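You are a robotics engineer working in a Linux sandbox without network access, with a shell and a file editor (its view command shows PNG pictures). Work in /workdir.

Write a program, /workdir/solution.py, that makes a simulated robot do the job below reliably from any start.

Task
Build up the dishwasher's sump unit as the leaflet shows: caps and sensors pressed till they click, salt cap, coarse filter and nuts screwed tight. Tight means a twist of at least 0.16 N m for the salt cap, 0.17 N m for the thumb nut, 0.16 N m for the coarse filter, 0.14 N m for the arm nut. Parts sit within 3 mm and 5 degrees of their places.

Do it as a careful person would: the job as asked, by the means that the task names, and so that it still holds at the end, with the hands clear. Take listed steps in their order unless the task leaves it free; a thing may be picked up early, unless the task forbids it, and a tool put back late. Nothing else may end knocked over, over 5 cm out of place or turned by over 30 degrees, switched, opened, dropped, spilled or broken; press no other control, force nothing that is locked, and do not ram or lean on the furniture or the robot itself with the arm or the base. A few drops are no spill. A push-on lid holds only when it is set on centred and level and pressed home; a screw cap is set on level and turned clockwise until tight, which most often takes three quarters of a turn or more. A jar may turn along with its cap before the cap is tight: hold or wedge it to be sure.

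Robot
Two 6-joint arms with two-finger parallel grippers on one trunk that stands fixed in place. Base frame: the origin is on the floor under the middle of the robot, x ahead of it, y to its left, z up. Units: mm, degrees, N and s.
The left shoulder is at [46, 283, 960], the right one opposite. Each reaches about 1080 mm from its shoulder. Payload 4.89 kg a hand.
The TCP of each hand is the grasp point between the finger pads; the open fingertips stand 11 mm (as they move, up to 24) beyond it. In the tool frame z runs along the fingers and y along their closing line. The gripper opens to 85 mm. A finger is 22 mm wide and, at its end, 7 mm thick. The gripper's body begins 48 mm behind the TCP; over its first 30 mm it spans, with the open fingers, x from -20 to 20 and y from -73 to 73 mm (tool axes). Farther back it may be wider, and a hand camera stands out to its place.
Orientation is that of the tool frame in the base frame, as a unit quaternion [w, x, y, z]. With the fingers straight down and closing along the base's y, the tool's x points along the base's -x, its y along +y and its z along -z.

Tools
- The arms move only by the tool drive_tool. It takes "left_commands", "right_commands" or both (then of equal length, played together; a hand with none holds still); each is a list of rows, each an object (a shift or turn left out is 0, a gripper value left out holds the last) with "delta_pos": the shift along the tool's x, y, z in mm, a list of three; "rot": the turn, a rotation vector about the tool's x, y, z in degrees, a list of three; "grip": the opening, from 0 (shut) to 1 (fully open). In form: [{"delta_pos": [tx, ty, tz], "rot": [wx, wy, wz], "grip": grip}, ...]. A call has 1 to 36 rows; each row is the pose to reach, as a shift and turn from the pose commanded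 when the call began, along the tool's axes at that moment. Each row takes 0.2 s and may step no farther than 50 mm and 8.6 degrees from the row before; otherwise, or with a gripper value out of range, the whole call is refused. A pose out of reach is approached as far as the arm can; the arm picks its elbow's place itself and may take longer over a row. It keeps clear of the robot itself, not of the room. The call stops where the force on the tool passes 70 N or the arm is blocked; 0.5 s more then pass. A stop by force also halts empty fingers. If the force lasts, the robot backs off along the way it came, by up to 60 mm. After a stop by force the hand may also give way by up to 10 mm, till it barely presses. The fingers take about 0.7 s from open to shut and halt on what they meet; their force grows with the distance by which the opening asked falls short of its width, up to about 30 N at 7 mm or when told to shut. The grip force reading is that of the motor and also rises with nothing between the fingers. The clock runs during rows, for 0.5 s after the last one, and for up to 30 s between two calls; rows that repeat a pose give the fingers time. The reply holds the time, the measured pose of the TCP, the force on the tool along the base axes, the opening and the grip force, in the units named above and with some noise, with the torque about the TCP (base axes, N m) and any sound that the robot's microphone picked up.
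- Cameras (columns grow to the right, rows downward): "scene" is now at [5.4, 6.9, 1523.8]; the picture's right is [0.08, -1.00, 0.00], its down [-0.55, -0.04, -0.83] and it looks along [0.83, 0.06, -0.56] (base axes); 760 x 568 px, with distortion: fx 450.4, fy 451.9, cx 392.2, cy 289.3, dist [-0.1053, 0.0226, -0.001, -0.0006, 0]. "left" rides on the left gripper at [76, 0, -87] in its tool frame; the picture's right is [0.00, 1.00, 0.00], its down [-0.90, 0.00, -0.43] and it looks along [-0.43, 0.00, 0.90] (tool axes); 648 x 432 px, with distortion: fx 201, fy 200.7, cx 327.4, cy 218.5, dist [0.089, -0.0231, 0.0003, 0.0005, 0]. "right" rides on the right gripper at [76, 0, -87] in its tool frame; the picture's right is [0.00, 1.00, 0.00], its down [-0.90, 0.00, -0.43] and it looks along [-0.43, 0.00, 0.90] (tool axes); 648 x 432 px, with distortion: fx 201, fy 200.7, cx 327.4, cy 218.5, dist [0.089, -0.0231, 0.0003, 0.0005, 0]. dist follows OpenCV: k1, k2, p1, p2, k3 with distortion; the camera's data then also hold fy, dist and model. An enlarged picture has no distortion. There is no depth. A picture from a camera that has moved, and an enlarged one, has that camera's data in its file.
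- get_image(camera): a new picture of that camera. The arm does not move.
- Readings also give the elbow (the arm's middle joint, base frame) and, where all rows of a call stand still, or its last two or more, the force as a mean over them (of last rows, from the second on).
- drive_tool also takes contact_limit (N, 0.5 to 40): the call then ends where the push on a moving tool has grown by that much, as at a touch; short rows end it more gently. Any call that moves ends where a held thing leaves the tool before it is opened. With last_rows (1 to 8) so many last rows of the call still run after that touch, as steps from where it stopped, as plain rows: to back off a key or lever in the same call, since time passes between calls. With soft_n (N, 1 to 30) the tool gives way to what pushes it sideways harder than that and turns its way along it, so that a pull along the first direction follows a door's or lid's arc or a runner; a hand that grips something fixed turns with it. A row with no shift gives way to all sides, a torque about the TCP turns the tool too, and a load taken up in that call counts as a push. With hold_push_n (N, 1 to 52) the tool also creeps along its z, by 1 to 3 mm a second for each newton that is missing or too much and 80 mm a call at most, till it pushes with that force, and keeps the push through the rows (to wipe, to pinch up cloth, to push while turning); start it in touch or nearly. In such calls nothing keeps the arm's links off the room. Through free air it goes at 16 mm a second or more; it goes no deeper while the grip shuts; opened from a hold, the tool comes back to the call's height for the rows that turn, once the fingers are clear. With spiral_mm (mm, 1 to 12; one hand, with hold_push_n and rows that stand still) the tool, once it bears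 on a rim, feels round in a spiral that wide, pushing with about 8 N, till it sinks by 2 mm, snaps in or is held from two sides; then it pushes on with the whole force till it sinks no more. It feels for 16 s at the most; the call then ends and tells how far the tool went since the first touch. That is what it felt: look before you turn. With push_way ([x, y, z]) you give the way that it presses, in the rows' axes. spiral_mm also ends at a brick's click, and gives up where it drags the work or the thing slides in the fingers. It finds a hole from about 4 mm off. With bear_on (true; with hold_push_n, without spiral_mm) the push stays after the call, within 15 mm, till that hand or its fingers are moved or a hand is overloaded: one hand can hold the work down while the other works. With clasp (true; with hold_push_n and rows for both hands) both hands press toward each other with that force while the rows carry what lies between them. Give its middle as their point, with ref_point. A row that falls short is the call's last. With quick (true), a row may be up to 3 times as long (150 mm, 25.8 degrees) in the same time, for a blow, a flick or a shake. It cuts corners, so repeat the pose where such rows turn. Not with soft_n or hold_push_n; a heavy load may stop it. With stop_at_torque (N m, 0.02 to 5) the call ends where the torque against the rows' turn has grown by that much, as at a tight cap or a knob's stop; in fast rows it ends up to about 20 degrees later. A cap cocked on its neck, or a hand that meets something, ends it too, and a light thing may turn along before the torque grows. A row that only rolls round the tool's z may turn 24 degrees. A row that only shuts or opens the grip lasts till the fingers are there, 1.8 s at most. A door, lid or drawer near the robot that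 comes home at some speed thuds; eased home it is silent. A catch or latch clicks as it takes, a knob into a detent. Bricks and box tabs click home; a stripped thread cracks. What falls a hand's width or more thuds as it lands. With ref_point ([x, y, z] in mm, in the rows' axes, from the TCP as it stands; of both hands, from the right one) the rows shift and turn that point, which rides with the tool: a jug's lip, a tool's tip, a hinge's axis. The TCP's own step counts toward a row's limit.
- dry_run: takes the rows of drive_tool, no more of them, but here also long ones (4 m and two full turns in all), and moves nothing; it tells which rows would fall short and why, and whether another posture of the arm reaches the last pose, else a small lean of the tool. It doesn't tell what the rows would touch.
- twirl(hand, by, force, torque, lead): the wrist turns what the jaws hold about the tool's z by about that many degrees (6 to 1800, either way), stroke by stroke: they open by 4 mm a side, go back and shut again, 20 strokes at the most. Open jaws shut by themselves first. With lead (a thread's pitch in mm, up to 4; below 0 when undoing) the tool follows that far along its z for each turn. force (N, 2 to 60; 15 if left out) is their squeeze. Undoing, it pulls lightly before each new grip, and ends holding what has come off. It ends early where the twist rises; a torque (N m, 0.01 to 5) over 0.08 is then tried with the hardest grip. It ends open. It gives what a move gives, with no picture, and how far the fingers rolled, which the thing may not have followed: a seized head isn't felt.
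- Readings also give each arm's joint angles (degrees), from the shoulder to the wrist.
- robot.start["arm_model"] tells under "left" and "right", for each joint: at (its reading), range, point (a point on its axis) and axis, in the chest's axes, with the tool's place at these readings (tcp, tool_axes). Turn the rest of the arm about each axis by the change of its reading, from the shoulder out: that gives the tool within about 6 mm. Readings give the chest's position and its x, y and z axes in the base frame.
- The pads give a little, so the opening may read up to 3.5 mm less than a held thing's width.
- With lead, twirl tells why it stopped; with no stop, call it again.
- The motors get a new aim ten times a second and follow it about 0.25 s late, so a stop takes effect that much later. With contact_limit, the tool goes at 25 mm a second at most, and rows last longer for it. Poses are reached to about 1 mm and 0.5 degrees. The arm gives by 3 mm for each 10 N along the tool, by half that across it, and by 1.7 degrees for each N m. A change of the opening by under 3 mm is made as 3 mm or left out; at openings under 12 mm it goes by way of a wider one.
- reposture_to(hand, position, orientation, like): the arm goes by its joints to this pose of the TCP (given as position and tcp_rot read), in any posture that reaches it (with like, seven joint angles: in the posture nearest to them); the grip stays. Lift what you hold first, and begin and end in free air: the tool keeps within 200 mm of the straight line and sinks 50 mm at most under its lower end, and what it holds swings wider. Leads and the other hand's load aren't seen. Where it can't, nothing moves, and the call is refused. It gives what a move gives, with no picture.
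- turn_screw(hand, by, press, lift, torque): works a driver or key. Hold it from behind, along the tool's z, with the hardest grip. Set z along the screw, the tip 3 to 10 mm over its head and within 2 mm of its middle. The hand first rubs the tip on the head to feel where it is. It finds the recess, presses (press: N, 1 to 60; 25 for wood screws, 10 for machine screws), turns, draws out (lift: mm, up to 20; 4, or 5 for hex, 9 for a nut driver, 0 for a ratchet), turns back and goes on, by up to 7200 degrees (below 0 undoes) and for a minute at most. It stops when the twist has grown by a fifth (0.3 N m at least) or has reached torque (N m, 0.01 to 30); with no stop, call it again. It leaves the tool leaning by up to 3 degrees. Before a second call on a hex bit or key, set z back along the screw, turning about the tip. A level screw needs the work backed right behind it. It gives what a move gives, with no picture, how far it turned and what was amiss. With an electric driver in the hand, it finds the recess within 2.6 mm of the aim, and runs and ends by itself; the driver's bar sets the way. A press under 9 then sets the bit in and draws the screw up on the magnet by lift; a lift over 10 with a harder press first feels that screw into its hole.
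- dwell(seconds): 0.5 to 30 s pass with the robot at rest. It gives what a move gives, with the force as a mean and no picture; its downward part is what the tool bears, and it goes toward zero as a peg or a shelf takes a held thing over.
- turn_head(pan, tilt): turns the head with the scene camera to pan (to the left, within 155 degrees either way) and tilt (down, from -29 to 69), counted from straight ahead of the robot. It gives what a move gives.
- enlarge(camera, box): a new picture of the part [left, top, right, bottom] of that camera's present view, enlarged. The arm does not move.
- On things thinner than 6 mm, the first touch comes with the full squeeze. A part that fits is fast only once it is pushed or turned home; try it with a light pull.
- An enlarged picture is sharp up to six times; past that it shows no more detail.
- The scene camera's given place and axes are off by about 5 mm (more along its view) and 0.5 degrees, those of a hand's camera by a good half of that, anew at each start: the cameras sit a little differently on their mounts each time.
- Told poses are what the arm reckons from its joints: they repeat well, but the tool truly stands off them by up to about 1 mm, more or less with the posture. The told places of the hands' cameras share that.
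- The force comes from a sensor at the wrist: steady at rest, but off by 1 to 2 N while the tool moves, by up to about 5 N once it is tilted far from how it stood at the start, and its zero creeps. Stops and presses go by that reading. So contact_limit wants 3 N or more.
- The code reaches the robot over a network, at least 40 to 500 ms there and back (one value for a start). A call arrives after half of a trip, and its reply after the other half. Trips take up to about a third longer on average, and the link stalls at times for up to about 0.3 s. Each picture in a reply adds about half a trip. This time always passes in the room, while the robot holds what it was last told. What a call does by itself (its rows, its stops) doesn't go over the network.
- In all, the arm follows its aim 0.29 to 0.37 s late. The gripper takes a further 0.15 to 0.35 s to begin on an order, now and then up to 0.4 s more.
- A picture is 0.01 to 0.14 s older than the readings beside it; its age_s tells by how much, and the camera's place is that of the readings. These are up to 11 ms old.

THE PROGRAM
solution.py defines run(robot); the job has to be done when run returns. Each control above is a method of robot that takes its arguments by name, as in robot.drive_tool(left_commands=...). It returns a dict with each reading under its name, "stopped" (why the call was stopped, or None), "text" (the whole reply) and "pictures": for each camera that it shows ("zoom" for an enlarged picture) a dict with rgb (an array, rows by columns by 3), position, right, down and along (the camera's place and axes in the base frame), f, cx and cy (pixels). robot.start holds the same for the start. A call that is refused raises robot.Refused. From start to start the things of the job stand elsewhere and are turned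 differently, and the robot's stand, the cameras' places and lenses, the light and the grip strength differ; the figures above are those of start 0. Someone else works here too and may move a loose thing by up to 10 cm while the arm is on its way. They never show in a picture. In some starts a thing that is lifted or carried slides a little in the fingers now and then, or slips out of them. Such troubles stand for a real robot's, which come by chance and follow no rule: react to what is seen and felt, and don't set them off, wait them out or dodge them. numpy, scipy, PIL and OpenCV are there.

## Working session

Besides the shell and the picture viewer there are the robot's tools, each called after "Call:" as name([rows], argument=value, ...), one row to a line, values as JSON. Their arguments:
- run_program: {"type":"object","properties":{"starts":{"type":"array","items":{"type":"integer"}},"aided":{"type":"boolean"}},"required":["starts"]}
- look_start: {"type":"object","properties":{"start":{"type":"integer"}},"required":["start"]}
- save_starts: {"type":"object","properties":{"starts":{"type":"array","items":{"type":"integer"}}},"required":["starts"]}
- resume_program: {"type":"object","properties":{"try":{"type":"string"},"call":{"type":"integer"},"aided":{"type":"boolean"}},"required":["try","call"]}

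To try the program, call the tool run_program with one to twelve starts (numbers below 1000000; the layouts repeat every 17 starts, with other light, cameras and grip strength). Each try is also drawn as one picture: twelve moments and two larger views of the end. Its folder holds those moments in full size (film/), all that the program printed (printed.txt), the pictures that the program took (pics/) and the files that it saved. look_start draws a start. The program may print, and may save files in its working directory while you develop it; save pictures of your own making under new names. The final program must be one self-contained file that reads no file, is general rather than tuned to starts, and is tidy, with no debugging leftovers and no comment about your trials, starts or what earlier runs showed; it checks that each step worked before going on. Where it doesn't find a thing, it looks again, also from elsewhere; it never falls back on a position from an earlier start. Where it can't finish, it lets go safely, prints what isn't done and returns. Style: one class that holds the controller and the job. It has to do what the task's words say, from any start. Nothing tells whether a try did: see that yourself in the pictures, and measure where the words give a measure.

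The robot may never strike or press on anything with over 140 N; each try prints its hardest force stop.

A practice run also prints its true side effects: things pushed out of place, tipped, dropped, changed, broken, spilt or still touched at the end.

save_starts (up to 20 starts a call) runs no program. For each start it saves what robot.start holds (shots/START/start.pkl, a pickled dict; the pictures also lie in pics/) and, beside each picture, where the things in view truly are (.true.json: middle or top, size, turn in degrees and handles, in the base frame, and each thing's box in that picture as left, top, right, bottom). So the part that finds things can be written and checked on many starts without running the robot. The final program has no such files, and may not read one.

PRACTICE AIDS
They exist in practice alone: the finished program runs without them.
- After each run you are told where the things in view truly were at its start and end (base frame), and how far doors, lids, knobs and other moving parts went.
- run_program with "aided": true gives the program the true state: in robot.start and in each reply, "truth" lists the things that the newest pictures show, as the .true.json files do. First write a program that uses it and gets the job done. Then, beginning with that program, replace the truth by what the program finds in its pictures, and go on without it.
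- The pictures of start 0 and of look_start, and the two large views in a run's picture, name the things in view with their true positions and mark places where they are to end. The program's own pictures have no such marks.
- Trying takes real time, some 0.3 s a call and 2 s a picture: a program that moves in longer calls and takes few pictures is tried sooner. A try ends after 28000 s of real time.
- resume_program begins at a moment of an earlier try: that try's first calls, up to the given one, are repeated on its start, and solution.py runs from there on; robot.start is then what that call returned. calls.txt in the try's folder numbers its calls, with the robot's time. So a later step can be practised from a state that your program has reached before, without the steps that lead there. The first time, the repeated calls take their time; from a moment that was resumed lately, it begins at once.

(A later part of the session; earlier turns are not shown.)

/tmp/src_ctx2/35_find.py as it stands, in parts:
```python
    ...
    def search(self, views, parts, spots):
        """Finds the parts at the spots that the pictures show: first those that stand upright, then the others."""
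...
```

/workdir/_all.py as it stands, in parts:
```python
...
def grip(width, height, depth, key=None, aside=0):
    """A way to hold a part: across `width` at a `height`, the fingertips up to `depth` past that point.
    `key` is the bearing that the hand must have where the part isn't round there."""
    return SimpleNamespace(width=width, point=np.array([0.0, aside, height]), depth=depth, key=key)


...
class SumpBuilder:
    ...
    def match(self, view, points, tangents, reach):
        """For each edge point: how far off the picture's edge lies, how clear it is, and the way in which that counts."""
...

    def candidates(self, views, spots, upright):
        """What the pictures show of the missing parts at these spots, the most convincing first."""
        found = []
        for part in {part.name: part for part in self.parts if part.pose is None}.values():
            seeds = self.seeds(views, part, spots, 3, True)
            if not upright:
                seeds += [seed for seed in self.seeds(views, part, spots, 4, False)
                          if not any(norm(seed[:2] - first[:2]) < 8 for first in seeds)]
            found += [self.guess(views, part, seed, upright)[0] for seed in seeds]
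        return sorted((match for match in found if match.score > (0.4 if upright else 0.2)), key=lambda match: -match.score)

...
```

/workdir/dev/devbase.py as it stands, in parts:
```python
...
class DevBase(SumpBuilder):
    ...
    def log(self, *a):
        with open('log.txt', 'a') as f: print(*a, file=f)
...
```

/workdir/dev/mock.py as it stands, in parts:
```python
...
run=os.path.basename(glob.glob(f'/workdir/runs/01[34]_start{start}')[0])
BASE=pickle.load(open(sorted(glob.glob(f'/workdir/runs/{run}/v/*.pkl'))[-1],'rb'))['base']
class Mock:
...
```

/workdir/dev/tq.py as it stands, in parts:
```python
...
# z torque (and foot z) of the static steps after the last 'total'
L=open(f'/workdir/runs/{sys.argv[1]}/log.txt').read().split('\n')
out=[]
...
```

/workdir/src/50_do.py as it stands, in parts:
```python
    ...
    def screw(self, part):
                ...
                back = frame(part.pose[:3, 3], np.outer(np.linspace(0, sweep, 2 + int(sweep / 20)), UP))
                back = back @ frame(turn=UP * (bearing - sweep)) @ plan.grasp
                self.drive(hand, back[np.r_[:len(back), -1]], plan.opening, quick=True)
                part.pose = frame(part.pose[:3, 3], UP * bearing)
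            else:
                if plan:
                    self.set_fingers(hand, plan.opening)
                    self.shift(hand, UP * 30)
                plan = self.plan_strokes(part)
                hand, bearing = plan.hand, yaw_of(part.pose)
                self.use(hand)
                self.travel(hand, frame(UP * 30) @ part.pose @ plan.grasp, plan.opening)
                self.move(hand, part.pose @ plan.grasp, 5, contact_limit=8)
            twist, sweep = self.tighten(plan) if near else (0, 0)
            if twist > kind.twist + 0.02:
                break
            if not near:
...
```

View /workdir/runs/015_start11/film.png

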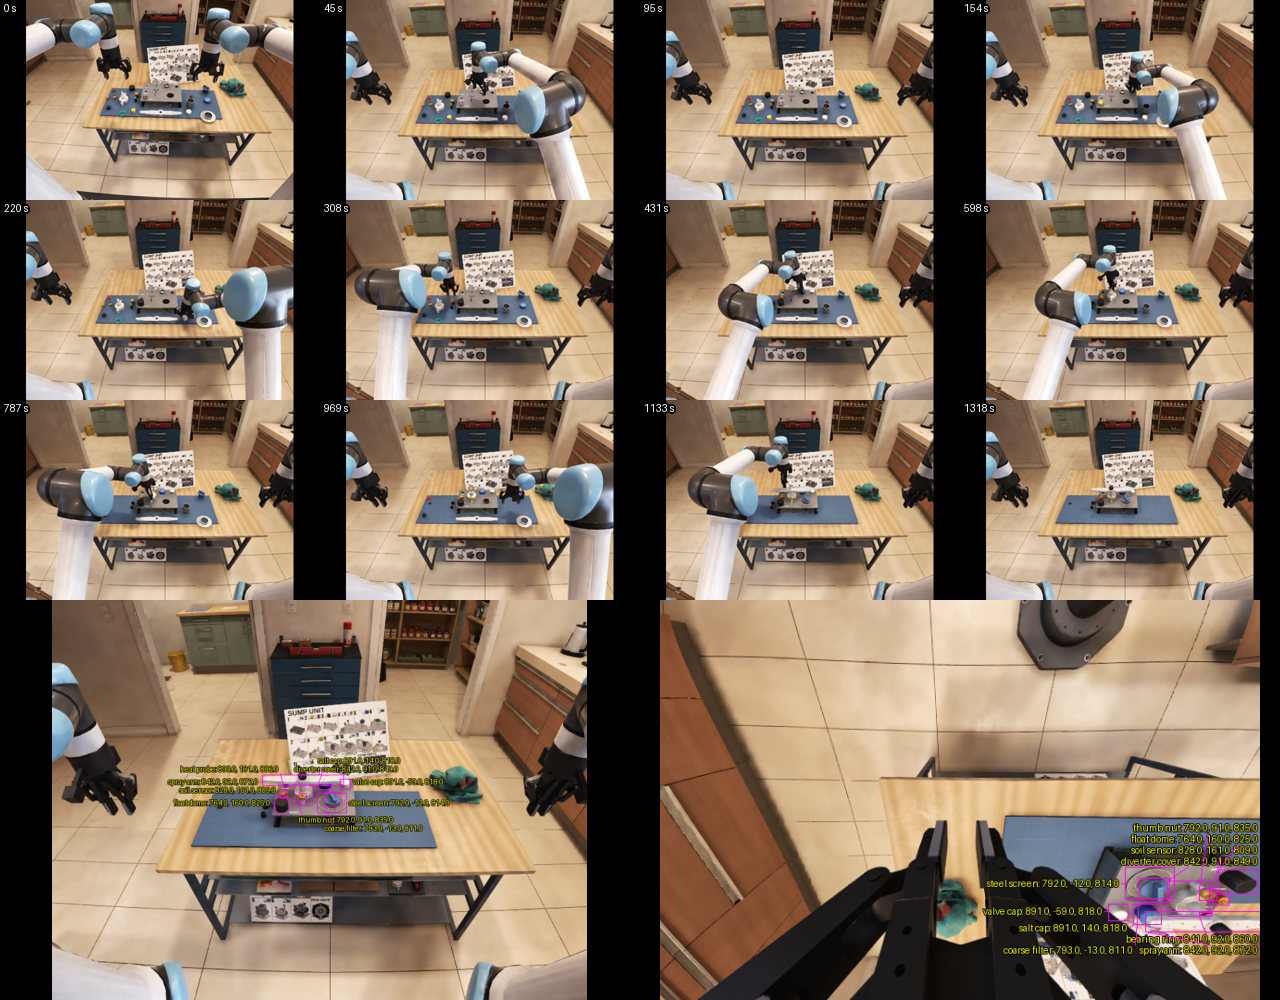

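```bash
cd /workdir && cat > dev/brief.py <<'E'
# one line per step: dev/brief.py RUN...
import sys,re,glob
for run in sys.argv[1:]:
  for d in sorted(glob.glob(f'/workdir/runs/{run}')):
    out=[]; 
    for l in open(d+'/log.txt'):
        if not l.startswith('*'): continue
        l=re.sub(r' +',' ',l[2:].strip()); w=l.split()
        if not w: continue
        if w[0]=='=====': out.append(f"\n{w[1]} {' '.join(w[2:-4])} #{w[-3]} t{w[-1]}:")
        elif w[0]=='adjust': out.append(f'{w[1][0]}{w[2]}')
        elif w[0]=='inspect':
            m=re.search(r'inspect (.*) (v\d+-\d+) .* -> (None|\[(.*)\] t([\d.]+)).* s([\d.]+)/([\d.]+)',l)
            out.append(f"I({m[1].split()[-1]} {m[2]} {'NONE' if m[3]=='None' else 't'+m[5] if float(m[5]) else ''} {m[6]})" if m[3]=='None' or float(m[5]) or float(m[6])<.45 else 'i')
        elif w[0]=='plan': out.append('p-' if w[1]=='None' else f"p({w[1][0]}{w[2][4:]} L{w[4][4:]} m{float(w[5][5:]):.0f})")
        elif w[0]=='plan_strokes': out.append(f"s({w[1][0]} L{w[4][4:]} {w[7][6:]})")
        elif w[0]=='lower': out.append(f'v{w[2]}')
        elif w[0]=='check': m=re.search(r'(v\d+) (\S+)',l); out.append(f'c[{m[2]}]' if m[2]!='None' else f'c[NONE {m[1]}]')
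        elif w[0]=='tighten': out.append(f'T{w[1]}/{w[2]}')
        elif w[0] in('press','screw'): out.append('ok' if w[1]=='True' else w[0].upper()+' FAILED')
        elif w[0]=='!':
            if not re.match(r'! \d+ heard: (snap|click)',l): out.append('!'+l[2:110])
        elif w[0]=='candidates': out.append('cand:'+' '.join(x for x in w[1:] if not re.search(r':[5-9]\d$',x)))
        elif w[0]=='parts': pass
        else: out.append(l[:150])
    g=[float(x) for x in re.findall(r'grip(\d+\.\d) \[',open(d+'/log.txt').read())]
    print('##',d.split('/')[-1],'grip',max(g,default=0),' '.join(out))
E
python3 dev/brief.py 015_start0 015_start4 015_start9; ls -l --time-style=+%T runs/015_start0/state_*.pkl | awk '{print $6,$7}' | sort | tr '\n' ' '
```

```text
## 015_start0 grip 30.1 l0.82 r0.88 survey 0 v18-29 ['float', 'check valve', 'float dome', 'valve cap', 'heat probe'] cand:screen:42 cpu8 i cand:probe:40 nut:32 ring:32 cpu15 I(ring v35-37 t19.0 0.91) I(nut v39-41 t35.7 0.71) I(probe v43-45 t88.2 0.66) 
0 float #76 t142: i p(l28 L0 m11) v-0.6 c[-1.0] 
1 check valve #97 t177: i p(r20 L10 m9) v14.4 v14.3 v14.6 v-0.3 c[0.1] 
2 float dome #133 t234: i p(l43 L0 m12) v1.1 c[0.5] ok c[-0.5] 
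3 valve cap #162 t287: i p(r35 L10 m11) v1.4 c[1.5] ok c[0.2] 
4 heat probe #190 t335: I(probe v83-85 t89.0 0.67) p- p- I(probe v87-89 t89.2 0.71) p- p(l18 L90 m8) v-2.5 I(probe v93-95 t90.3 0.76) p(l18 L50 m4) v19.0 v-1.9 c[0.6] ok c[0.8] 
5 soil sensor #259 t478: i p(l24 L0 m12) v14.6 v0.2 c[0.4] ok c[0.4] 
6 salt cap #288 t523: i p(r48 L20 m9) v7.8 c[5.7] s(r L25 110) T0.36/7 ok c[-0.8] 
7 diverter disc #335 t633: i p(l16 L10 m8) v0.4 c[0.0] 
8 diverter cover #356 t670: i p(l28 L10 m11) v0.6 c[0.3] 
9 thumb nut #378 t705: i p(l24 L20 m9) v5.4 c[5.5] s(l L20 40) T0.04/20 T0.06/20 T0.06/20 T0.07/20 T0.22/39 ok c[0.0] 
10 thumb nut #608 t1134: I(nut v146-148 t35.4 0.70) p(l24 L10 m7) v-2.1 i p(l24 L0 m12) v6.0 c[5.9] s(l L10 140) T0.06/20 T0.26/35 ok c[-0.1] 
11 fine filter #719 t1399: i p(r50 L0 m11) v0.3 c[-0.4] 
12 steel screen #743 t1441: i p(r58 L0 m11) v-0.2 c[-0.5] 
13 coarse filter #765 t1478: i p(r12 L10 m9) v4.8 c[5.5] s(r L0 160) s(r L0 160) T0.29/15 ok c[2.4] 
14 bearing ring #806 t1550: I(ring v187-189 t18.1 0.91) p(l30 L0 m11) v-1.6 i p(l30 L10 m8) v0.2 c[-0.2] 
15 spray arm #848 t1622: i p(l35 L10 m3) v-0.2 c[0.1] 
16 arm nut #871 t1668: i p(l28 L10 m10) v7.2 c[6.3] s(l L15 120) T0.24/12 ok c[-1.0] end t 1898 undone 0
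## 015_start4 grip 31.0 l0.84 r0.86 survey 0 v18-29 ['float', 'check valve', 'float dome', 'valve cap', 'heat probe'] cand:filter:48 screen:44 cpu8 i i cand:cap:42 cap:41 probe:37 cap:25 cap:23 cpu17 I(cap v38-40 t17.2 0.89) I(probe v42-44 t87.8 0.63) 
0 float #74 t148: i p(l28 L0 m11) v1.8 c[-0.1] 
1 check valve #95 t184: i p(r20 L0 m11) v-0.2 c[-0.1] 
2 float dome #117 t220: i p(l43 L0 m12) v1.2 c[1.0] ok c[-0.0] 
3 valve cap #146 t272: i p(r35 L0 m12) !160 stopped in row 5 (right hand): the held thing left the tool; the commanded pose is now the measured one MISHAP 160 RuntimeError: the right hand stopped short: stopped in row 5 (right hand): the held thing left the tool; the commanded pose is now the meas I(cap v76-78 NONE 0.00) survey 0 v79-90 ['valve cap'] cand: cand: i p(r35 L0 m12) v1.5 c[1.6] ok c[0.2] 
4 heat probe #212 t380: I(probe v101-103 t88.1 0.62) p- p- I(probe v105-107 t89.2 0.69) p- p(l7.6 L90 m4) v-1.6 I(probe v111-113 t90.0 0.75) p(l18 L50 m4) v19.5 v19.6 v19.6 v1.0 c[1.5] ok c[1.0] 
5 soil sensor #284 t532: i p(l24 L0 m12) v1.1 c[1.3] ok c[0.3] 
6 salt cap #312 t577: I(cap v132-134 t17.0 0.89) p(r48 L0 m10) v-2.1 i p(r48 L0 m12) v5.1 c[4.8] s(r L0 160) T0.03/20 T0.26/12 ok c[-0.8] 
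7 diverter disc #382 t725: i p(r16 L0 m11) v0.3 c[0.0] 
8 diverter cover #404 t767: i p(l28 L0 m12) v0.6 c[0.2] 
9 thumb nut #427 t807: i p(l24 L10 m10) v6.5 c[6.2] s(r L10 60) T0.26/60 ok c[0.0] 
10 thumb nut #582 t1133: i p(l24 L0 m12) v5.8 c[6.0] s(r L10 140) T0.25/64 ok c[-0.0] 
11 fine filter #676 t1371: i p(r50 L0 m11) v0.1 c[-0.1] 
12 steel screen #699 t1409: i p(r58 L0 m11) v0.2 c[-0.4] 
13 coarse filter #721 t1448: i p(r12 L0 m10) v4.2 c[4.0] s(r L0 160) s(r L0 160) s(r L0 160) T0.26/15 ok c[1.1] 
14 bearing ring #768 t1529: i p(l30 L10 m8) v21.1 v0.3 c[-0.6] 
15 spray arm #792 t1571: i p(r35 L0 m8) v-0.7 c[-0.3] 
16 arm nut #815 t1617: i p(l28 L10 m10) v7.0 c[6.5] s(r L0 160) T0.23/20 ok c[-0.7] end t 1828 undone 0
## 015_start9 grip 43.4 l0.82 r0.84 survey 0 v18-29 ['float', 'check valve', 'float dome', 'valve cap', 'heat probe'] cand:screen:43 cpu9 i cand:filter:31 filter:28 nut:24 nut:23 filter:22 nut:22 filter:20 cpu28 I(nut v35-37 t23.9 0.85) I(nut v39-41 t13.2 0.82) I(filter v43-45 t81.6 0.37) 
0 float #76 t139: i p(l28 L0 m11) v-1.0 c[-1.2] 
1 check valve #97 t174: i p(l20 L10 m10) v14.5 v13.8 v16.4 v16.2 !125 the left tool went since the first touch: [2.0, -0.1, -16.5] | stopped in row 3 (left hand): it sank and c[0.2] 
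2 float dome #128 t224: i p(l43 L0 m12) v1.6 c[1.4] ok c[0.1] 
3 valve cap #156 t265: FORGOT coarse filter [73] i survey 0 v76-87 ['coarse filter'] cand: cand:filter:27 filter:24 filter:22 filter:21 cpu23 I(filter v89-91 NONE 0.29) I(filter v93-95 NONE 0.20) I(filter v97-99 NONE 0.29) I(filter v101-103 NONE 0.25) survey 1 v104-115 ['coarse filter'] cand: cand:filter:27 filter:23 filter:21 cpu23 I(filter v117-119 t76.0 0.71) i p(l35 L10 m11) v0.8 c[1.1] ok c[-0.0] 
4 heat probe #265 t482: i p(l18 L0 m12) v6.5 v1.2 c[0.9] ok c[-0.4] 
5 soil sensor #294 t523: i p(l24 L0 m12) v1.4 c[1.5] ok c[0.3] 
6 salt cap #322 t560: i p(l48 L20 m9) v4.9 c[5.1] s(l L0 160) T0.27/12 ok c[-1.1] 
7 diverter disc #367 t654: i p(l16 L0 m11) v9.0 v0.2 c[-0.1] 
8 diverter cover #388 t682: i p(l28 L0 m12) v0.2 c[-0.0] 
9 thumb nut #410 t712: i p(l24 L0 m12) v5.2 c[5.8] s(l L5 120) T0.26/39 ok c[-0.3] 
10 thumb nut #502 t920: I(nut v182-184 t13.2 0.83) p(l24 L10 m9) v-2.3 i p(l24 L0 m12) v6.4 c[6.2] s(l L10 140) T0.31/35 ok c[0.1] 
11 fine filter #606 t1148: i p(r50 L10 m8) v0.2 c[-0.6] 
12 steel screen #630 t1184: i p(l58 L0 m11) v-0.1 c[-0.1] 
13 coarse filter #653 t1223: I(filter v214-216 t76.0 0.73) p(r58 L50 m5) v-3.8 i p(r12 L10 m9) v4.0 c[4.9] s(r L0 160) s(r L0 160) s(r L0 160) T0.27/11 ok c[0.7] 
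14 bearing ring #721 t1342: i p(l30 L0 m11) v13.8 v-4.4 c[0.3] 
15 spray arm #749 t1383: i p(l35 L0 m8) v-0.8 c[-0.2] 
16 arm nut #771 t1415: I(nut v245-247 t22.9 0.84) p(l28 L0 m10) v-1.6 i p(l28 L0 m12) v6.7 c[7.2] s(l L0 160) T0.23/11 ok c[-0.2] end t 1624 undone 0
16:59:37 runs/015_start0/state_0.pkl 17:00:44 runs/015_start0/state_1.pkl 17:02:59 runs/015_start0/state_2.pkl 17:04:44 runs/015_start0/state_3.pkl 17:06:04 runs/015_start0/state_4.pkl 17:10:40 runs/015_start0/state_5.pkl 17:12:18 runs/015_start0/state_6.pkl 17:16:52 runs/015_start0/state_7.pkl 17:17:55 runs/015_start0/state_8.pkl 17:19:07 runs/015_start0/state_9.pkl 17:40:15 runs/015_start0/state_10.pkl 17:50:50 runs/015_start0/state_11.pkl 17:51:48 runs/015_start0/state_12.pkl 17:52:46 runs/015_start0/state_13.pkl 17:55:07 runs/015_start0/state_14.pkl 17:57:08 runs/015_start0/state_15.pkl 17:58:18 runs/015_start0/state_16.pkl 
```

```bash
cd /workdir; ls; cat mk.sh; wc -l src/*
```

```text
__pycache__
_all.py
dev
mk.sh
pics
runs
shots
solution.py
src
start0
t1.py
t2.py
#!/bin/bash
cd /workdir
if [ -z "$1" ]; then cat src/[0-9]*.py > solution.py; else cat src/[0-8]*.py dev/devbase.py "$@" > solution.py; fi
python3 -m py_compile solution.py
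   65 src/00_head.py
   87 src/10_data.py
  232 src/20_arm.py
  176 src/30_see.py
   99 src/33_base.py
  253 src/35_find.py
  116 src/40_plan.py
  238 src/50_do.py
   52 src/80_job.py
    3 src/90_run.py
 1321 total
```

```bash
cd /workdir; cat src/00_head* src/10_data* src/20_arm*
```

```text
"""Builds up the dishwasher's sump unit in the order of its leaflet.

Lengths are in mm, angles in degrees, and poses are 4 x 4 matrices. A part's frame stands at the
middle of its foot, the sump base's frame at the middle of its top plate.
"""
from itertools import product
from types import SimpleNamespace

import cv2
import numpy as np
from numpy.linalg import inv, norm
from scipy.spatial.transform import Rotation

UP = np.array([0.0, 0.0, 1.0])


def frame(position=(0, 0, 0), turn=(0, 0, 0)):
    """The pose at a position, turned by a rotation vector; lists of either give a list of poses."""
    position, turn = np.broadcast_arrays(np.array(position, float), np.radians(turn))
    pose = np.tile(np.eye(4), position.shape[:-1] + (1, 1))
    pose[..., :3, 3] = position
    pose[..., :3, :3] = Rotation.from_rotvec(turn.copy()).as_matrix()
    return pose


def turn_of(pose):
    return np.degrees(Rotation.from_matrix(pose[..., :3, :3]).as_rotvec())


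def tilt_of(pose):
    return np.degrees(np.arccos(np.clip(pose[..., 2, 2], -1, 1)))


def yaw_of(pose):
    return np.degrees(np.arctan2(pose[1, 0] - pose[0, 1], pose[0, 0] + pose[1, 1]))


def placed(pose, points):
    return np.asarray(points) @ np.swapaxes(pose[..., :3, :3], -1, -2) + (
        pose[..., None, :3, 3] if np.ndim(points) > 1 else pose[..., :3, 3])


def unit(vectors):
    return vectors / (norm(vectors, axis=-1, keepdims=True) + 1e-12)


def lattice(length, breadth, step):
    """Level shifts `step` apart, up to `length` along x and `breadth` along y either way."""
    return np.array([(x, y, 0.0) for x in np.arange(-length, length + 0.01, step) for y in np.arange(-breadth, breadth + 0.01, step)])


def tint(rgb):
    """Colours as the logarithms of red to green, of blue to green and of brightness."""
    red, green, blue = np.moveaxis(np.log(rgb + 8), -1, 0)
    return np.stack([red - green, blue - green, (red + green + blue) / 3], -1)


def solid(*tubes, bevel=0, boxes=(), lines=()):
    """A shape of upright tubes (radius, foot, top, bore, x, y) and boxes. The first tube's top may bear a bevel;
    lines, if any, are the edges seen in place of those of the boxes."""
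    return SimpleNamespace(tubes=np.array([tuple(tube) + (0,) * (6 - len(tube)) for tube in tubes], float).reshape(-1, 6),
                           bevel=bevel, boxes=np.array(boxes, float).reshape(-1, 6),
                           lines=np.array(lines, float).reshape(-1, 2, 3))


def grip(width, height, depth, key=None, aside=0):
    """A way to hold a part: across `width` at a `height`, the fingertips up to `depth` past that point.
    `key` is the bearing that the hand must have where the part isn't round there."""
    return SimpleNamespace(width=width, point=np.array([0.0, aside, height]), depth=depth, key=key)


def kind(colour, shape, grips, entry, fixing='set', pitch=0, twist=0, keyed=False, carrier=None):
    """A kind of part. Its colour is that of its first tube, as a tint against the base's plate.
    It first meets its seat `entry` above its place; a screwed part is tight at `twist` (N m)."""
    tubes = shape.tubes
    radius, foot, top, bore = tubes[0, :4]
    angles, ring = np.radians(np.arange(0, 360, 20)), (radius + bore) / 2 if bore else 0.62 * radius
    body = np.column_stack([ring * np.cos(angles), ring * np.sin(angles), foot + (top - foot) * np.resize((0.3, 0.8), 18)])
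    limbs = [(x, y, z) for _, foot, top, _, x, y in tubes[1:] if top > foot for z in np.linspace(foot, top, 6)[1:-1]]
    length = max(abs(tubes[:, 4:]).max(), abs(shape.boxes[:, :4]).max(initial=0))
    return SimpleNamespace(
        colour=np.array(colour), shape=shape, grips=grips, entry=entry, fixing=fixing, pitch=pitch, twist=twist, keyed=keyed,
        carrier=carrier, core=solid(*[tube for tube in tubes if not tube[4:].any()], bevel=shape.bevel), radius=radius,
        body=body, middle=body.mean(0), limbs=np.reshape(limbs, (-1, 3)), length=length, round=not length,
        height=max(tubes[:, 2].max() + shape.bevel, shape.boxes[:, 5].max(initial=0)), stands=tubes[tubes[:, 1] < 2, 0].max() > 5)


BASE = solid((7.15, 0, 0, 0, -2, 112), (4.12, 0, 0, 0, 60, 112), (25.3, 0, 0, 0, -36, -62),
             (5.37, 0, 0, 0, -4, 42.2), (5.37, 0, 0, 0, 19.65, 28), (5.37, 0, 0, 0, 20.2, 55.7),
             (17.55, 0, 5.85, 14.5, -66, 110), (3, 0, 21, 0, -66, 110), (3, 0, 10, 0, 12, 42),
             (2.9, 0, 29, 0, -38, 42), (2.9, 0, 29, 0, 62, 42),
             (19, 0, 10.85, 15, 62, -35), (13, 0, 3, 10.35, 62, -108), boxes=[(-98, 98, -140, 140, -60, 0)],
             lines=[[(98 * i, 140 * j, 0), (98 * j, -140 * i, 0)] for i in (1, -1) for j in (1, -1)])
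MAT, TABLE, MAT_COLOUR = -60.0, -68.0, (-0.24, 0.24)
BENCH = solid((12, MAT, MAT + 17, 0, 5, 185), (9, MAT, MAT + 22, 0, -45, 185), (11, MAT, MAT + 1, 0, 5, 360),
              boxes=[(-185, 104, -409.5, 409.5, TABLE, MAT)])

WING = [(17, 15), (18, 60), (9.5, 135)]

KINDS = {
    'float': kind((0.03, -0.79, 0), solid((14, 0.4, 19, 3)), [grip(28, 13, 5.5)], 21),
    'check valve': kind((0.89, -0.06, -0.8), solid((10, 0, 23.7), (6, 24.7, 24.7), bevel=1),
                        [grip(20, 21, 2.7), grip(20, 12, 5)], 17),
    'float dome': kind((0.03, -0.02, -0.9), solid((21.5, 0.3, 31.8), (18, 0.3, 0.3), bevel=1.2), [grip(43, 22, 10)], 21, 'click'),
    'valve cap': kind((-0.02, 0, 0.4), solid((17.5, 0.5, 18.1), (13.5, 0.5, 0.5), bevel=1.3), [grip(35, 11, 7)], 12, 'click'),
    'heat probe': kind((-0.4, -0.43, -0.6), solid((9, 22.3, 39.2), (3.8, 1, 22.3), (5, 40.2, 40.2, 3.3), bevel=1),
                       [grip(18, 32, 7), grip(7.6, 5, 4)], 22, 'click'),
    'soil sensor': kind((0.42, -0.74, -0.2), solid((12, 17, 33.8), (7, 0, 17), (5, 34.8, 34.8, 3.3), bevel=1),
                        [grip(24, 26.5, 7)], 17, 'click'),
    'salt cap': kind((-0.26, 0.33, -0.1), solid((24, 0, 18.8), (19.7, 0, 0), bevel=1.2), [grip(48, 11, 7)], 10, 'screw', 4, 0.16),
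    'diverter disc': kind((-0.57, 0, -0.3), solid((26, 0, 4), (8, 4, 15, 3.3), (5.3, 4, 4, 0, 0, 17), (5.3, 4, 4, 0, 0, -17)),
                          [grip(16, 10.5, 5), grip(52, 2, 1)], 10, keyed=True),
    'diverter cover': kind((0, -0.02, 0.25), solid((33, 0, 18.8), (14, 18.8, 47), (8, 47, 69.3), (3, 69.3, 82),
                                                   (9, 0, 20, 3.4, 50, 0), (9, 0, 20, 3.4, -50, 0), bevel=1.2),
                           [grip(28, 36, 10), grip(16, 60, 8)], 29, keyed=True),
    'thumb nut': kind((0.1, -0.65, -0.1), solid((12.3, 5, 14.6, 3.4), (7.5, 0, 5, 3.4), bevel=0.5),
                      [grip(24, 9.5, 6)], 9, 'screw', 1, 0.17),
    'fine filter': kind((-0.04, 0.04, -0.7), solid((24.6, 0, 50, 21), (25.1, 50, 58.2, 21)),
                        [grip(50, 54, 5), grip(49, 25, 5)], 48),
    'steel screen': kind((0, -0.04, 0.1), solid((50, 0, 2.7, 25.6), (29, 2.7, 12.7, 25.6)), [grip(58, 8, 4.1)], 9),
    'coarse filter': kind((-0.26, 0.29, -0.3),
                          solid((29, 40, 43.8), (18.7, 1.2, 40), boxes=[(-23.2, 23.2, -5.8, 5.8, 43.8, 58.3)]),
                          [grip(12, 52, 6.5, 0), grip(58, 42, 6)], 40, 'screw', 4, 0.16),
    'bearing ring': kind((0.85, -0.08, -0.4), solid((15, 0, 8.1, 9.3)), [grip(30, 4.5, 3)], 35, carrier='diverter cover'),
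    'spray arm': kind((-0.03, 0.02, 0.4),
                      solid((22, 0, 16.3, 8.5), boxes=[(-17, 17, -75, 75, 1, 12), (-10, 10, -139, 139, 1, 12)],
                            lines=[[(x * i, y * j, 12.1) for x, y in WING[k:k + 2]]
                                   for i in (1, -1) for j in (1, -1) for k in (0, 1)]),
                      [grip(35, 6.5, 4, 90, 38), grip(35, 6.5, 4, 90, -38)], 27, keyed=True, carrier='diverter cover'),
    'arm nut': kind((0.02, 0, -1.1), solid((14, 0.5, 16.4), (3.5, 0.5, 0.5), bevel=1.2),
                    [grip(28, 10, 7)], 10, 'screw', 1, 0.14, carrier='diverter cover'),
}

# The leaflet's order, with the place of each part's foot on the base.
STEPS = [
    ('float', -66, 110, 0), ('check valve', 62, -108, -14), ('float dome', -66, 110, 0), ('valve cap', 62, -108, 0),
    ('heat probe', 60, 112, -22), ('soil sensor', -2, 112, -17), ('salt cap', 62, -35, 1),
    ('diverter disc', 12, 42, 0), ('diverter cover', 12, 42, 0), ('thumb nut', 62, 42, 20), ('thumb nut', -38, 42, 20),
    ('fine filter', -36, -62, -48), ('steel screen', -36, -62, 0), ('coarse filter', -36, -62, -27),
    ('bearing ring', 12, 42, 47.5), ('spray arm', 12, 42, 55.5), ('arm nut', 12, 42, 72),
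]

# How high above its place a part may stand when it has just been set on.
SET_ON = {'set': 2.0, 'click': 3.2, 'screw': 8.0}

SIDES = {'left': 1, 'right': -1}
DOWN = frame(turn=(0, 180, 0))
CAMERA = frame((76, 0, -87), (0, -25.5, 0)) @ frame(turn=(0, 0, 90))
BEARINGS = np.arange(0, 360, 10)
TILTS = (0, 15, 30, 45, 60, 75, 90, 105, 180)
OPEN, STRETCH, ROLL, GLARE = 85.0, 805.0, 168.0, 5.45

class SumpBuilder:
    """Drives the two arms, finds the parts with the hand cameras and fits them to the base."""

    def __init__(self, robot):
        self.robot = robot
        self.state = robot.start
        self.lens = {hand: robot.start['pictures'][hand] for hand in SIDES}
        self.shoulder = {hand: np.add(robot.start['arm_model'][hand]['point'][0], robot.start['chest position'])
                         for hand in SIDES}
        self.mount = {hand: CAMERA for hand in SIDES}
        self.bias = {hand: np.zeros(3) for hand in SIDES}
        self.drift = {hand: np.zeros(3) for hand in SIDES}
        self.aimed = {hand: self.told(hand) for hand in SIDES}
        self.held = {hand: None for hand in SIDES}
        self.grey = {}
        self.sounds = ''
        self.base = self.bench = None
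        self.parts = [SimpleNamespace(name=name, kind=KINDS[name], place=frame(place), pose=None, plan=None,
                                      on_seat=False, fast=False, done=False) for name, *place in STEPS]

    # ---- Readings and moves

    def call(self, control, **arguments):
        self.state = {**self.state, **getattr(self.robot, control)(**arguments)}
        self.sounds += self.state['text'].lower()
        return self.state

    def told(self, hand):
        w, x, y, z = self.state[hand + '_tcp_rot']
        return frame(self.state[hand + '_position'], Rotation.from_quat([x, y, z, w]).as_rotvec(degrees=True))

    def tool(self, hand):
        """The tool's pose in the frame in which the hand's camera sees things."""
        return frame(self.drift[hand] + self.bias[hand]) @ self.told(hand)

    def width(self, hand):
        return self.state[hand + '_width']

    def linkage(self, hand, position, along):
        """The outward axis of the wrist, the arm's lateral axis and the forearm's end for a tool position and axis."""
        wrist = position - 242 * along - self.shoulder[hand]
        heading = np.arctan2(wrist[..., 1], wrist[..., 0]) + SIDES[hand] * np.arcsin(
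            134 / np.maximum(np.hypot(wrist[..., 0], wrist[..., 1]), 135))
        lateral = np.stack([-np.sin(heading), np.cos(heading), 0 * heading], -1)
        outward = unit(np.cross(along, lateral))
        return outward, lateral, wrist - 100 * outward + SIDES[hand] * 134 * lateral

    def posture(self, hand, poses):
        """How far the arm is stretched at these poses, and the roll of its wrist."""
        outward, _, forearm = self.linkage(hand, poses[..., :3, 3], poses[..., :3, 2])
        roll = np.arctan2(-(outward * poses[..., :3, 1]).sum(-1), -(outward * poses[..., :3, 0]).sum(-1))
        return norm(forearm, axis=-1), np.degrees(roll)

    def reaches(self, hand, poses):
        stretch, roll = self.posture(hand, poses)
        outward, lateral, _ = self.linkage(hand, poses[..., :3, 3], poses[..., :3, 2])
        return ((stretch < STRETCH) & (abs(roll) < ROLL) & (abs((lateral * poses[..., :3, 2]).sum(-1)) < 0.88)
                & (outward[..., 2] > -0.8))

    def within_reach(self, hand, pose):
        """The pose, drawn toward the shoulder as far as the arm needs."""
        while self.posture(hand, pose)[0] > STRETCH:
            pose = frame(3 * unit((self.shoulder[hand] - pose[:3, 3]) * (1, 1, 0))) @ pose
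        return pose

    def leg(self, hand, start, end, step=45):
        """Poses a row apart on a straight line, along which the wrist rolls evenly and so stays in its range."""
        rolls = np.radians(self.posture(hand, np.array([start, end]))[1])
        count = max(1, int(np.ceil(norm(end[:3, 3] - start[:3, 3]) / step)))
        while True:
            share = np.linspace(0, 1, count + 1)[:, None]
            position = start[:3, 3] + share * (end[:3, 3] - start[:3, 3])
            along = unit(start[:3, 2] + share * (end[:3, 2] - start[:3, 2]))
            outward = self.linkage(hand, position, along)[0]
            roll = rolls[0] + share * (rolls[1] - rolls[0])
            across = np.cross(along, outward) * np.sin(roll) - outward * np.cos(roll)
            poses = frame(position)
            poses[:, :3, :3] = np.stack([across, np.cross(along, across), along], -1)
            if norm(turn_of(inv(poses[:-1]) @ poses[1:]), axis=1).max() < 8.2:
                return list(poses[1:])
            count += 1

    def drive(self, hand, poses, openings=None, **options):
        """Plays the poses as rows. Tells whether a touch or twist that was asked for ended them; raises at any other stop."""
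        poses = frame(-self.drift[hand] - self.bias[hand]) @ np.array(poses)
        openings = np.broadcast_to(np.nan if openings is None else openings, len(poses))
        while len(poses):
            steps = inv(self.aimed[hand]) @ poses[:36]
            turns = turn_of(steps)
            count = np.argmax(np.append(norm(turns, axis=1) > 170, True))
            rows = [{'delta_pos': step[:3, 3].tolist(), 'rot': turn.tolist()} for step, turn in zip(steps, turns[:count])]
            for row, opening in zip(rows, openings):
                if not np.isnan(opening):
                    row['grip'] = float(np.clip(opening / OPEN, 0, 1))
            reply = self.call('drive_tool', **{hand + '_commands': rows}, **options)
            stopped, miss = reply['stopped'], inv(poses[count - 1]) @ self.told(hand)
            miss = max(norm(miss[:3, 3]), norm(turn_of(miss)))
            self.aimed[hand] = self.told(hand) if stopped or miss > 2.5 else poses[count - 1]
            if stopped and ('asked' in stopped or 'spiral_mm' in options):
                return True
            if stopped or (miss > 2.5 and 'out of reach' in reply['text']):
                raise RuntimeError('the %s hand stopped short: %s' % (hand, stopped or 'out of reach'))
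            poses, openings = poses[count:], openings[count:]
        return False

    def aim(self, hand):
        """The pose that the tool was last told to reach."""
        return frame(self.drift[hand] + self.bias[hand]) @ self.aimed[hand]

    def move(self, hand, goal, step=45, **options):
        return self.drive(hand, self.leg(hand, self.aim(hand), goal, step), **options)

    def shift(self, hand, vector, step=45, **options):
        count = max(1, int(np.ceil(norm(vector) / step)))
        return self.drive(hand, frame(np.outer(np.arange(1, count + 1) / count, vector)) @ self.aim(hand), **options)

    def set_fingers(self, hand, opening):
        self.drive(hand, [self.aim(hand)], opening)

    # ---- Room for the hands

    @staticmethod
    def fingertip(width):
        """How far the fingertips stand beyond the TCP."""
        return np.sqrt(57.5 ** 2 - (width / 2 - 5.7) ** 2) - 33

    def hand_balls(self, width, opening):
        """The gripper as balls (x, y, z, radius), as wide as `opening` and as long as when shut on `width`."""
        tip, half = self.fingertip(width), opening / 2
        finger = [(x, half + 3.75, tip - z, 3.75) for x in (-7.5, -2.5, 2.5, 7.5) for z in (3.75, 9, 15, 22, 30)]
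        finger += [(x, half + 9.5, tip - z, 4) for x in (-6, 0, 6) for z in (10, 17, 24, 32)]
        finger += [(x, half + y, tip - z, 6) for x in (-13, 0, 13) for y, z in ((6, 45), (15, 46))]
        joint, crank = np.array([half + 25.3, tip - 51]), np.array([min(62, 53.5 + 0.35 * half), -64 - 0.53 * half])
        finger += [(x, *(joint + share * (crank - joint)), 5.2) for x in (-8.5, 0, 8.5) for share in np.linspace(0, 1, 6)]
        finger += [(x, (half + 20) / 2, tip / 2 - 60, 7) for x in (-13, 13)] + [(x, 14, -76, 8) for x in (-13, 13)]
        finger += [(0, 12, -61, 14), (0, 26, -80, 16), (0, 45, -80, 13)]
        finger += [(x, 4, z, 11) for x in (76, 88) for z in (-90, -102)] + [(-42, 8, z, 12) for z in (-89, -108)]
        finger += [(26 * np.cos(a), 26 * np.sin(a), -109, 13) for a in np.radians(np.arange(15, 180, 30))]
        body = [(0, 0, -z, 39) for z in (135, 160, 185)] + [(0, 0, -242, 62), (50, 0, -112, 13), (65, 0, -106, 13)]
        return np.array(finger + [(x, -y, z, r) for x, y, z, r in finger] + body)

    @staticmethod
    def hull(shape, gap=7.0):
        """Points on the rims and corners of a shape."""
        points = []
        for radius, foot, top, _, x, y in shape.tubes:
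            angles = np.linspace(0, 2 * np.pi, max(6, int(2 * np.pi * radius / gap)), endpoint=False)
            points += [(x + radius * np.cos(a), y + radius * np.sin(a), z) for a in angles
                       for z in np.linspace(foot, top, 2 + int((top - foot) / gap / 2)) if top > foot]
        for x0, x1, y0, y1, z0, z1 in shape.boxes:
            points += [(x, y, z) for x in np.linspace(x0, x1, 2 + int((x1 - x0) / gap / 2))
                       for y in np.linspace(y0, y1, 2 + int((y1 - y0) / gap / 2)) for z in (z0, z1)]
        return np.array(points)

    def columns(self, shape, pose):
        """A thing as columns (x, y, half length, half width, radius, top) in the base's frame."""
        pose = inv(self.base) @ pose
        if tilt_of(pose) > 5:
            return [(x, y, 0, 0, 2, z + 1) for x, y, z in placed(pose, self.hull(shape))]
        found = []
        for radius, foot, top, _, x, y in shape.tubes[shape.tubes[:, 2] > shape.tubes[:, 1]]:
            x, y, z = placed(pose, (x, y, top + shape.bevel))
            found.append((x, y, 0, 0, radius, z))
        if len(shape.boxes) and shape is not BASE and shape is not BENCH:
            corners = placed(pose, self.hull(SimpleNamespace(tubes=(), boxes=shape.boxes)))
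            found += [(x, y, 0, 0, 3, z) for x, y, z in corners[1::2]]
        return found

    def obstacles(self, without=None):
        """Table, mat and base, the strips behind and beside the mat where leaflet and rag stand, and the parts."""
        x, y, _ = placed(inv(self.base), self.bench[:3, 3])
        found = [(0, 0, 2000, 2000, 0, TABLE), (x - 40.5, y, 144.5, 409.5, 0, MAT), (0, 0, 98, 140, 0, 0),
                 (0, 0, 104, 150, 0, MAT + 6), (x + 360, y, 200, 480, 0, 60), (x + 380, y, 200, 480, 0, 190),
                 (x, y - 710, 300, 200, 0, TABLE + 45)] + self.columns(BASE, self.base) + self.columns(BENCH, self.bench)
        for part in self.parts:
            if part is not without and part.pose is not None:
                found += self.columns(part.kind.shape, part.pose)
        return np.array(found)

    def clearance(self, hand, poses, balls, obstacles, most=8.0):
        """The gap around the hand at each pose. Heights are known best, so a gap below counts 2.5 times."""
        outward, lateral, _ = self.linkage(hand, poses[:, :3, 3], poses[:, :3, 2])
        knuckle = poses[:, :3, 3] - 242 * poses[:, :3, 2] - 100 * outward
        centres = np.concatenate([placed(poses, balls[:, :3]), knuckle[:, None],
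                                  (knuckle + SIDES[hand] * 127 * lateral)[:, None]], 1)
        points = placed(inv(self.base), centres.reshape(-1, 3)).astype(np.float32)
        radii = np.tile(np.append(balls[:, 3], (62, 62)), len(poses)).astype(np.float32)
        order = np.argsort(points[:, 2] - radii)
        (x, y, z), radii = points[order].T.copy(), radii[order]
        lowest, gaps = z - radii, np.full(len(z), most, np.float32)
        reach = obstacles[:, 2:4] + obstacles[:, 4:5] + 70 + most
        within = (obstacles[:, :2] + reach > points[:, :2].min(0)) & (obstacles[:, :2] - reach < points[:, :2].max(0))
        for cx, cy, length, breadth, radius, top in obstacles[within.all(1)].astype(np.float32):
            count = np.searchsorted(lowest, top + most)
            near = np.flatnonzero(abs(y[:count] - cy) < radii[:count] + (breadth + radius + most))
            aside = np.hypot(np.maximum(abs(x[near] - cx) - length, 0), np.maximum(abs(y[near] - cy) - breadth, 0))
            aside, above = np.maximum(aside - radius, 0), np.maximum(z[near] - top, 0)
            distance = np.hypot(aside, above) + 1e-6
            gaps[near] = np.minimum(gaps[near], (distance - radii[near]) * (1 + 1.5 * (above / distance) ** 4))
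        gaps[order] = gaps.copy()
        return gaps.reshape(len(poses), -1).min(1)

    def travel(self, hand, goal, opening=None):
        """Goes up, across and down to the goal, high enough for the hand and its load to pass over any loose part."""
        start, held = self.aim(hand), self.held[hand]
        balls = self.hand_balls(30, max(self.width(hand), opening or 0))
        if held:
            points = placed(inv(held.grasp), self.hull(held.part.kind.shape))
            balls = np.vstack([balls, np.column_stack([points, np.full(len(points), 2)])])
        if self.base is not None:
            tallest = max([part.kind.height for part in self.parts if not part.on_seat], default=0)
            obstacles = np.vstack([self.obstacles(held and held.part), (0, 0, 400, 600, 0, MAT + tallest)])
        for height in min(start[2, 3], goal[2, 3]) + np.arange(0, 320, 20):
            rise, fall = (self.within_reach(hand, frame(UP * max(height - pose[2, 3], 0)) @ pose) for pose in (start, goal))
            across = [self.within_reach(hand, pose) for pose in self.leg(hand, rise, fall, 12)]
            if self.base is None or self.clearance(hand, np.array([rise] + across), balls, obstacles, 30).min() > 20:
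                break
        poses = []
        for first, second in ((start, rise), (rise, fall), (fall, goal)):
            if not np.allclose(first, second):
                poses += [self.within_reach(hand, pose) for pose in self.leg(hand, first, second, 40)] + [second]
        self.drive(hand, poses or [goal], opening)

    def park(self, hand):
        goal = frame((480, SIDES[hand] * 470, 1080)) @ DOWN
        if norm(self.tool(hand)[:3, 3] - goal[:3, 3]) > 30:
            self.travel(hand, goal)

    def use(self, hand):
        """Takes the other hand out of this one's way."""
        self.park('left' if hand == 'right' else 'right')
```

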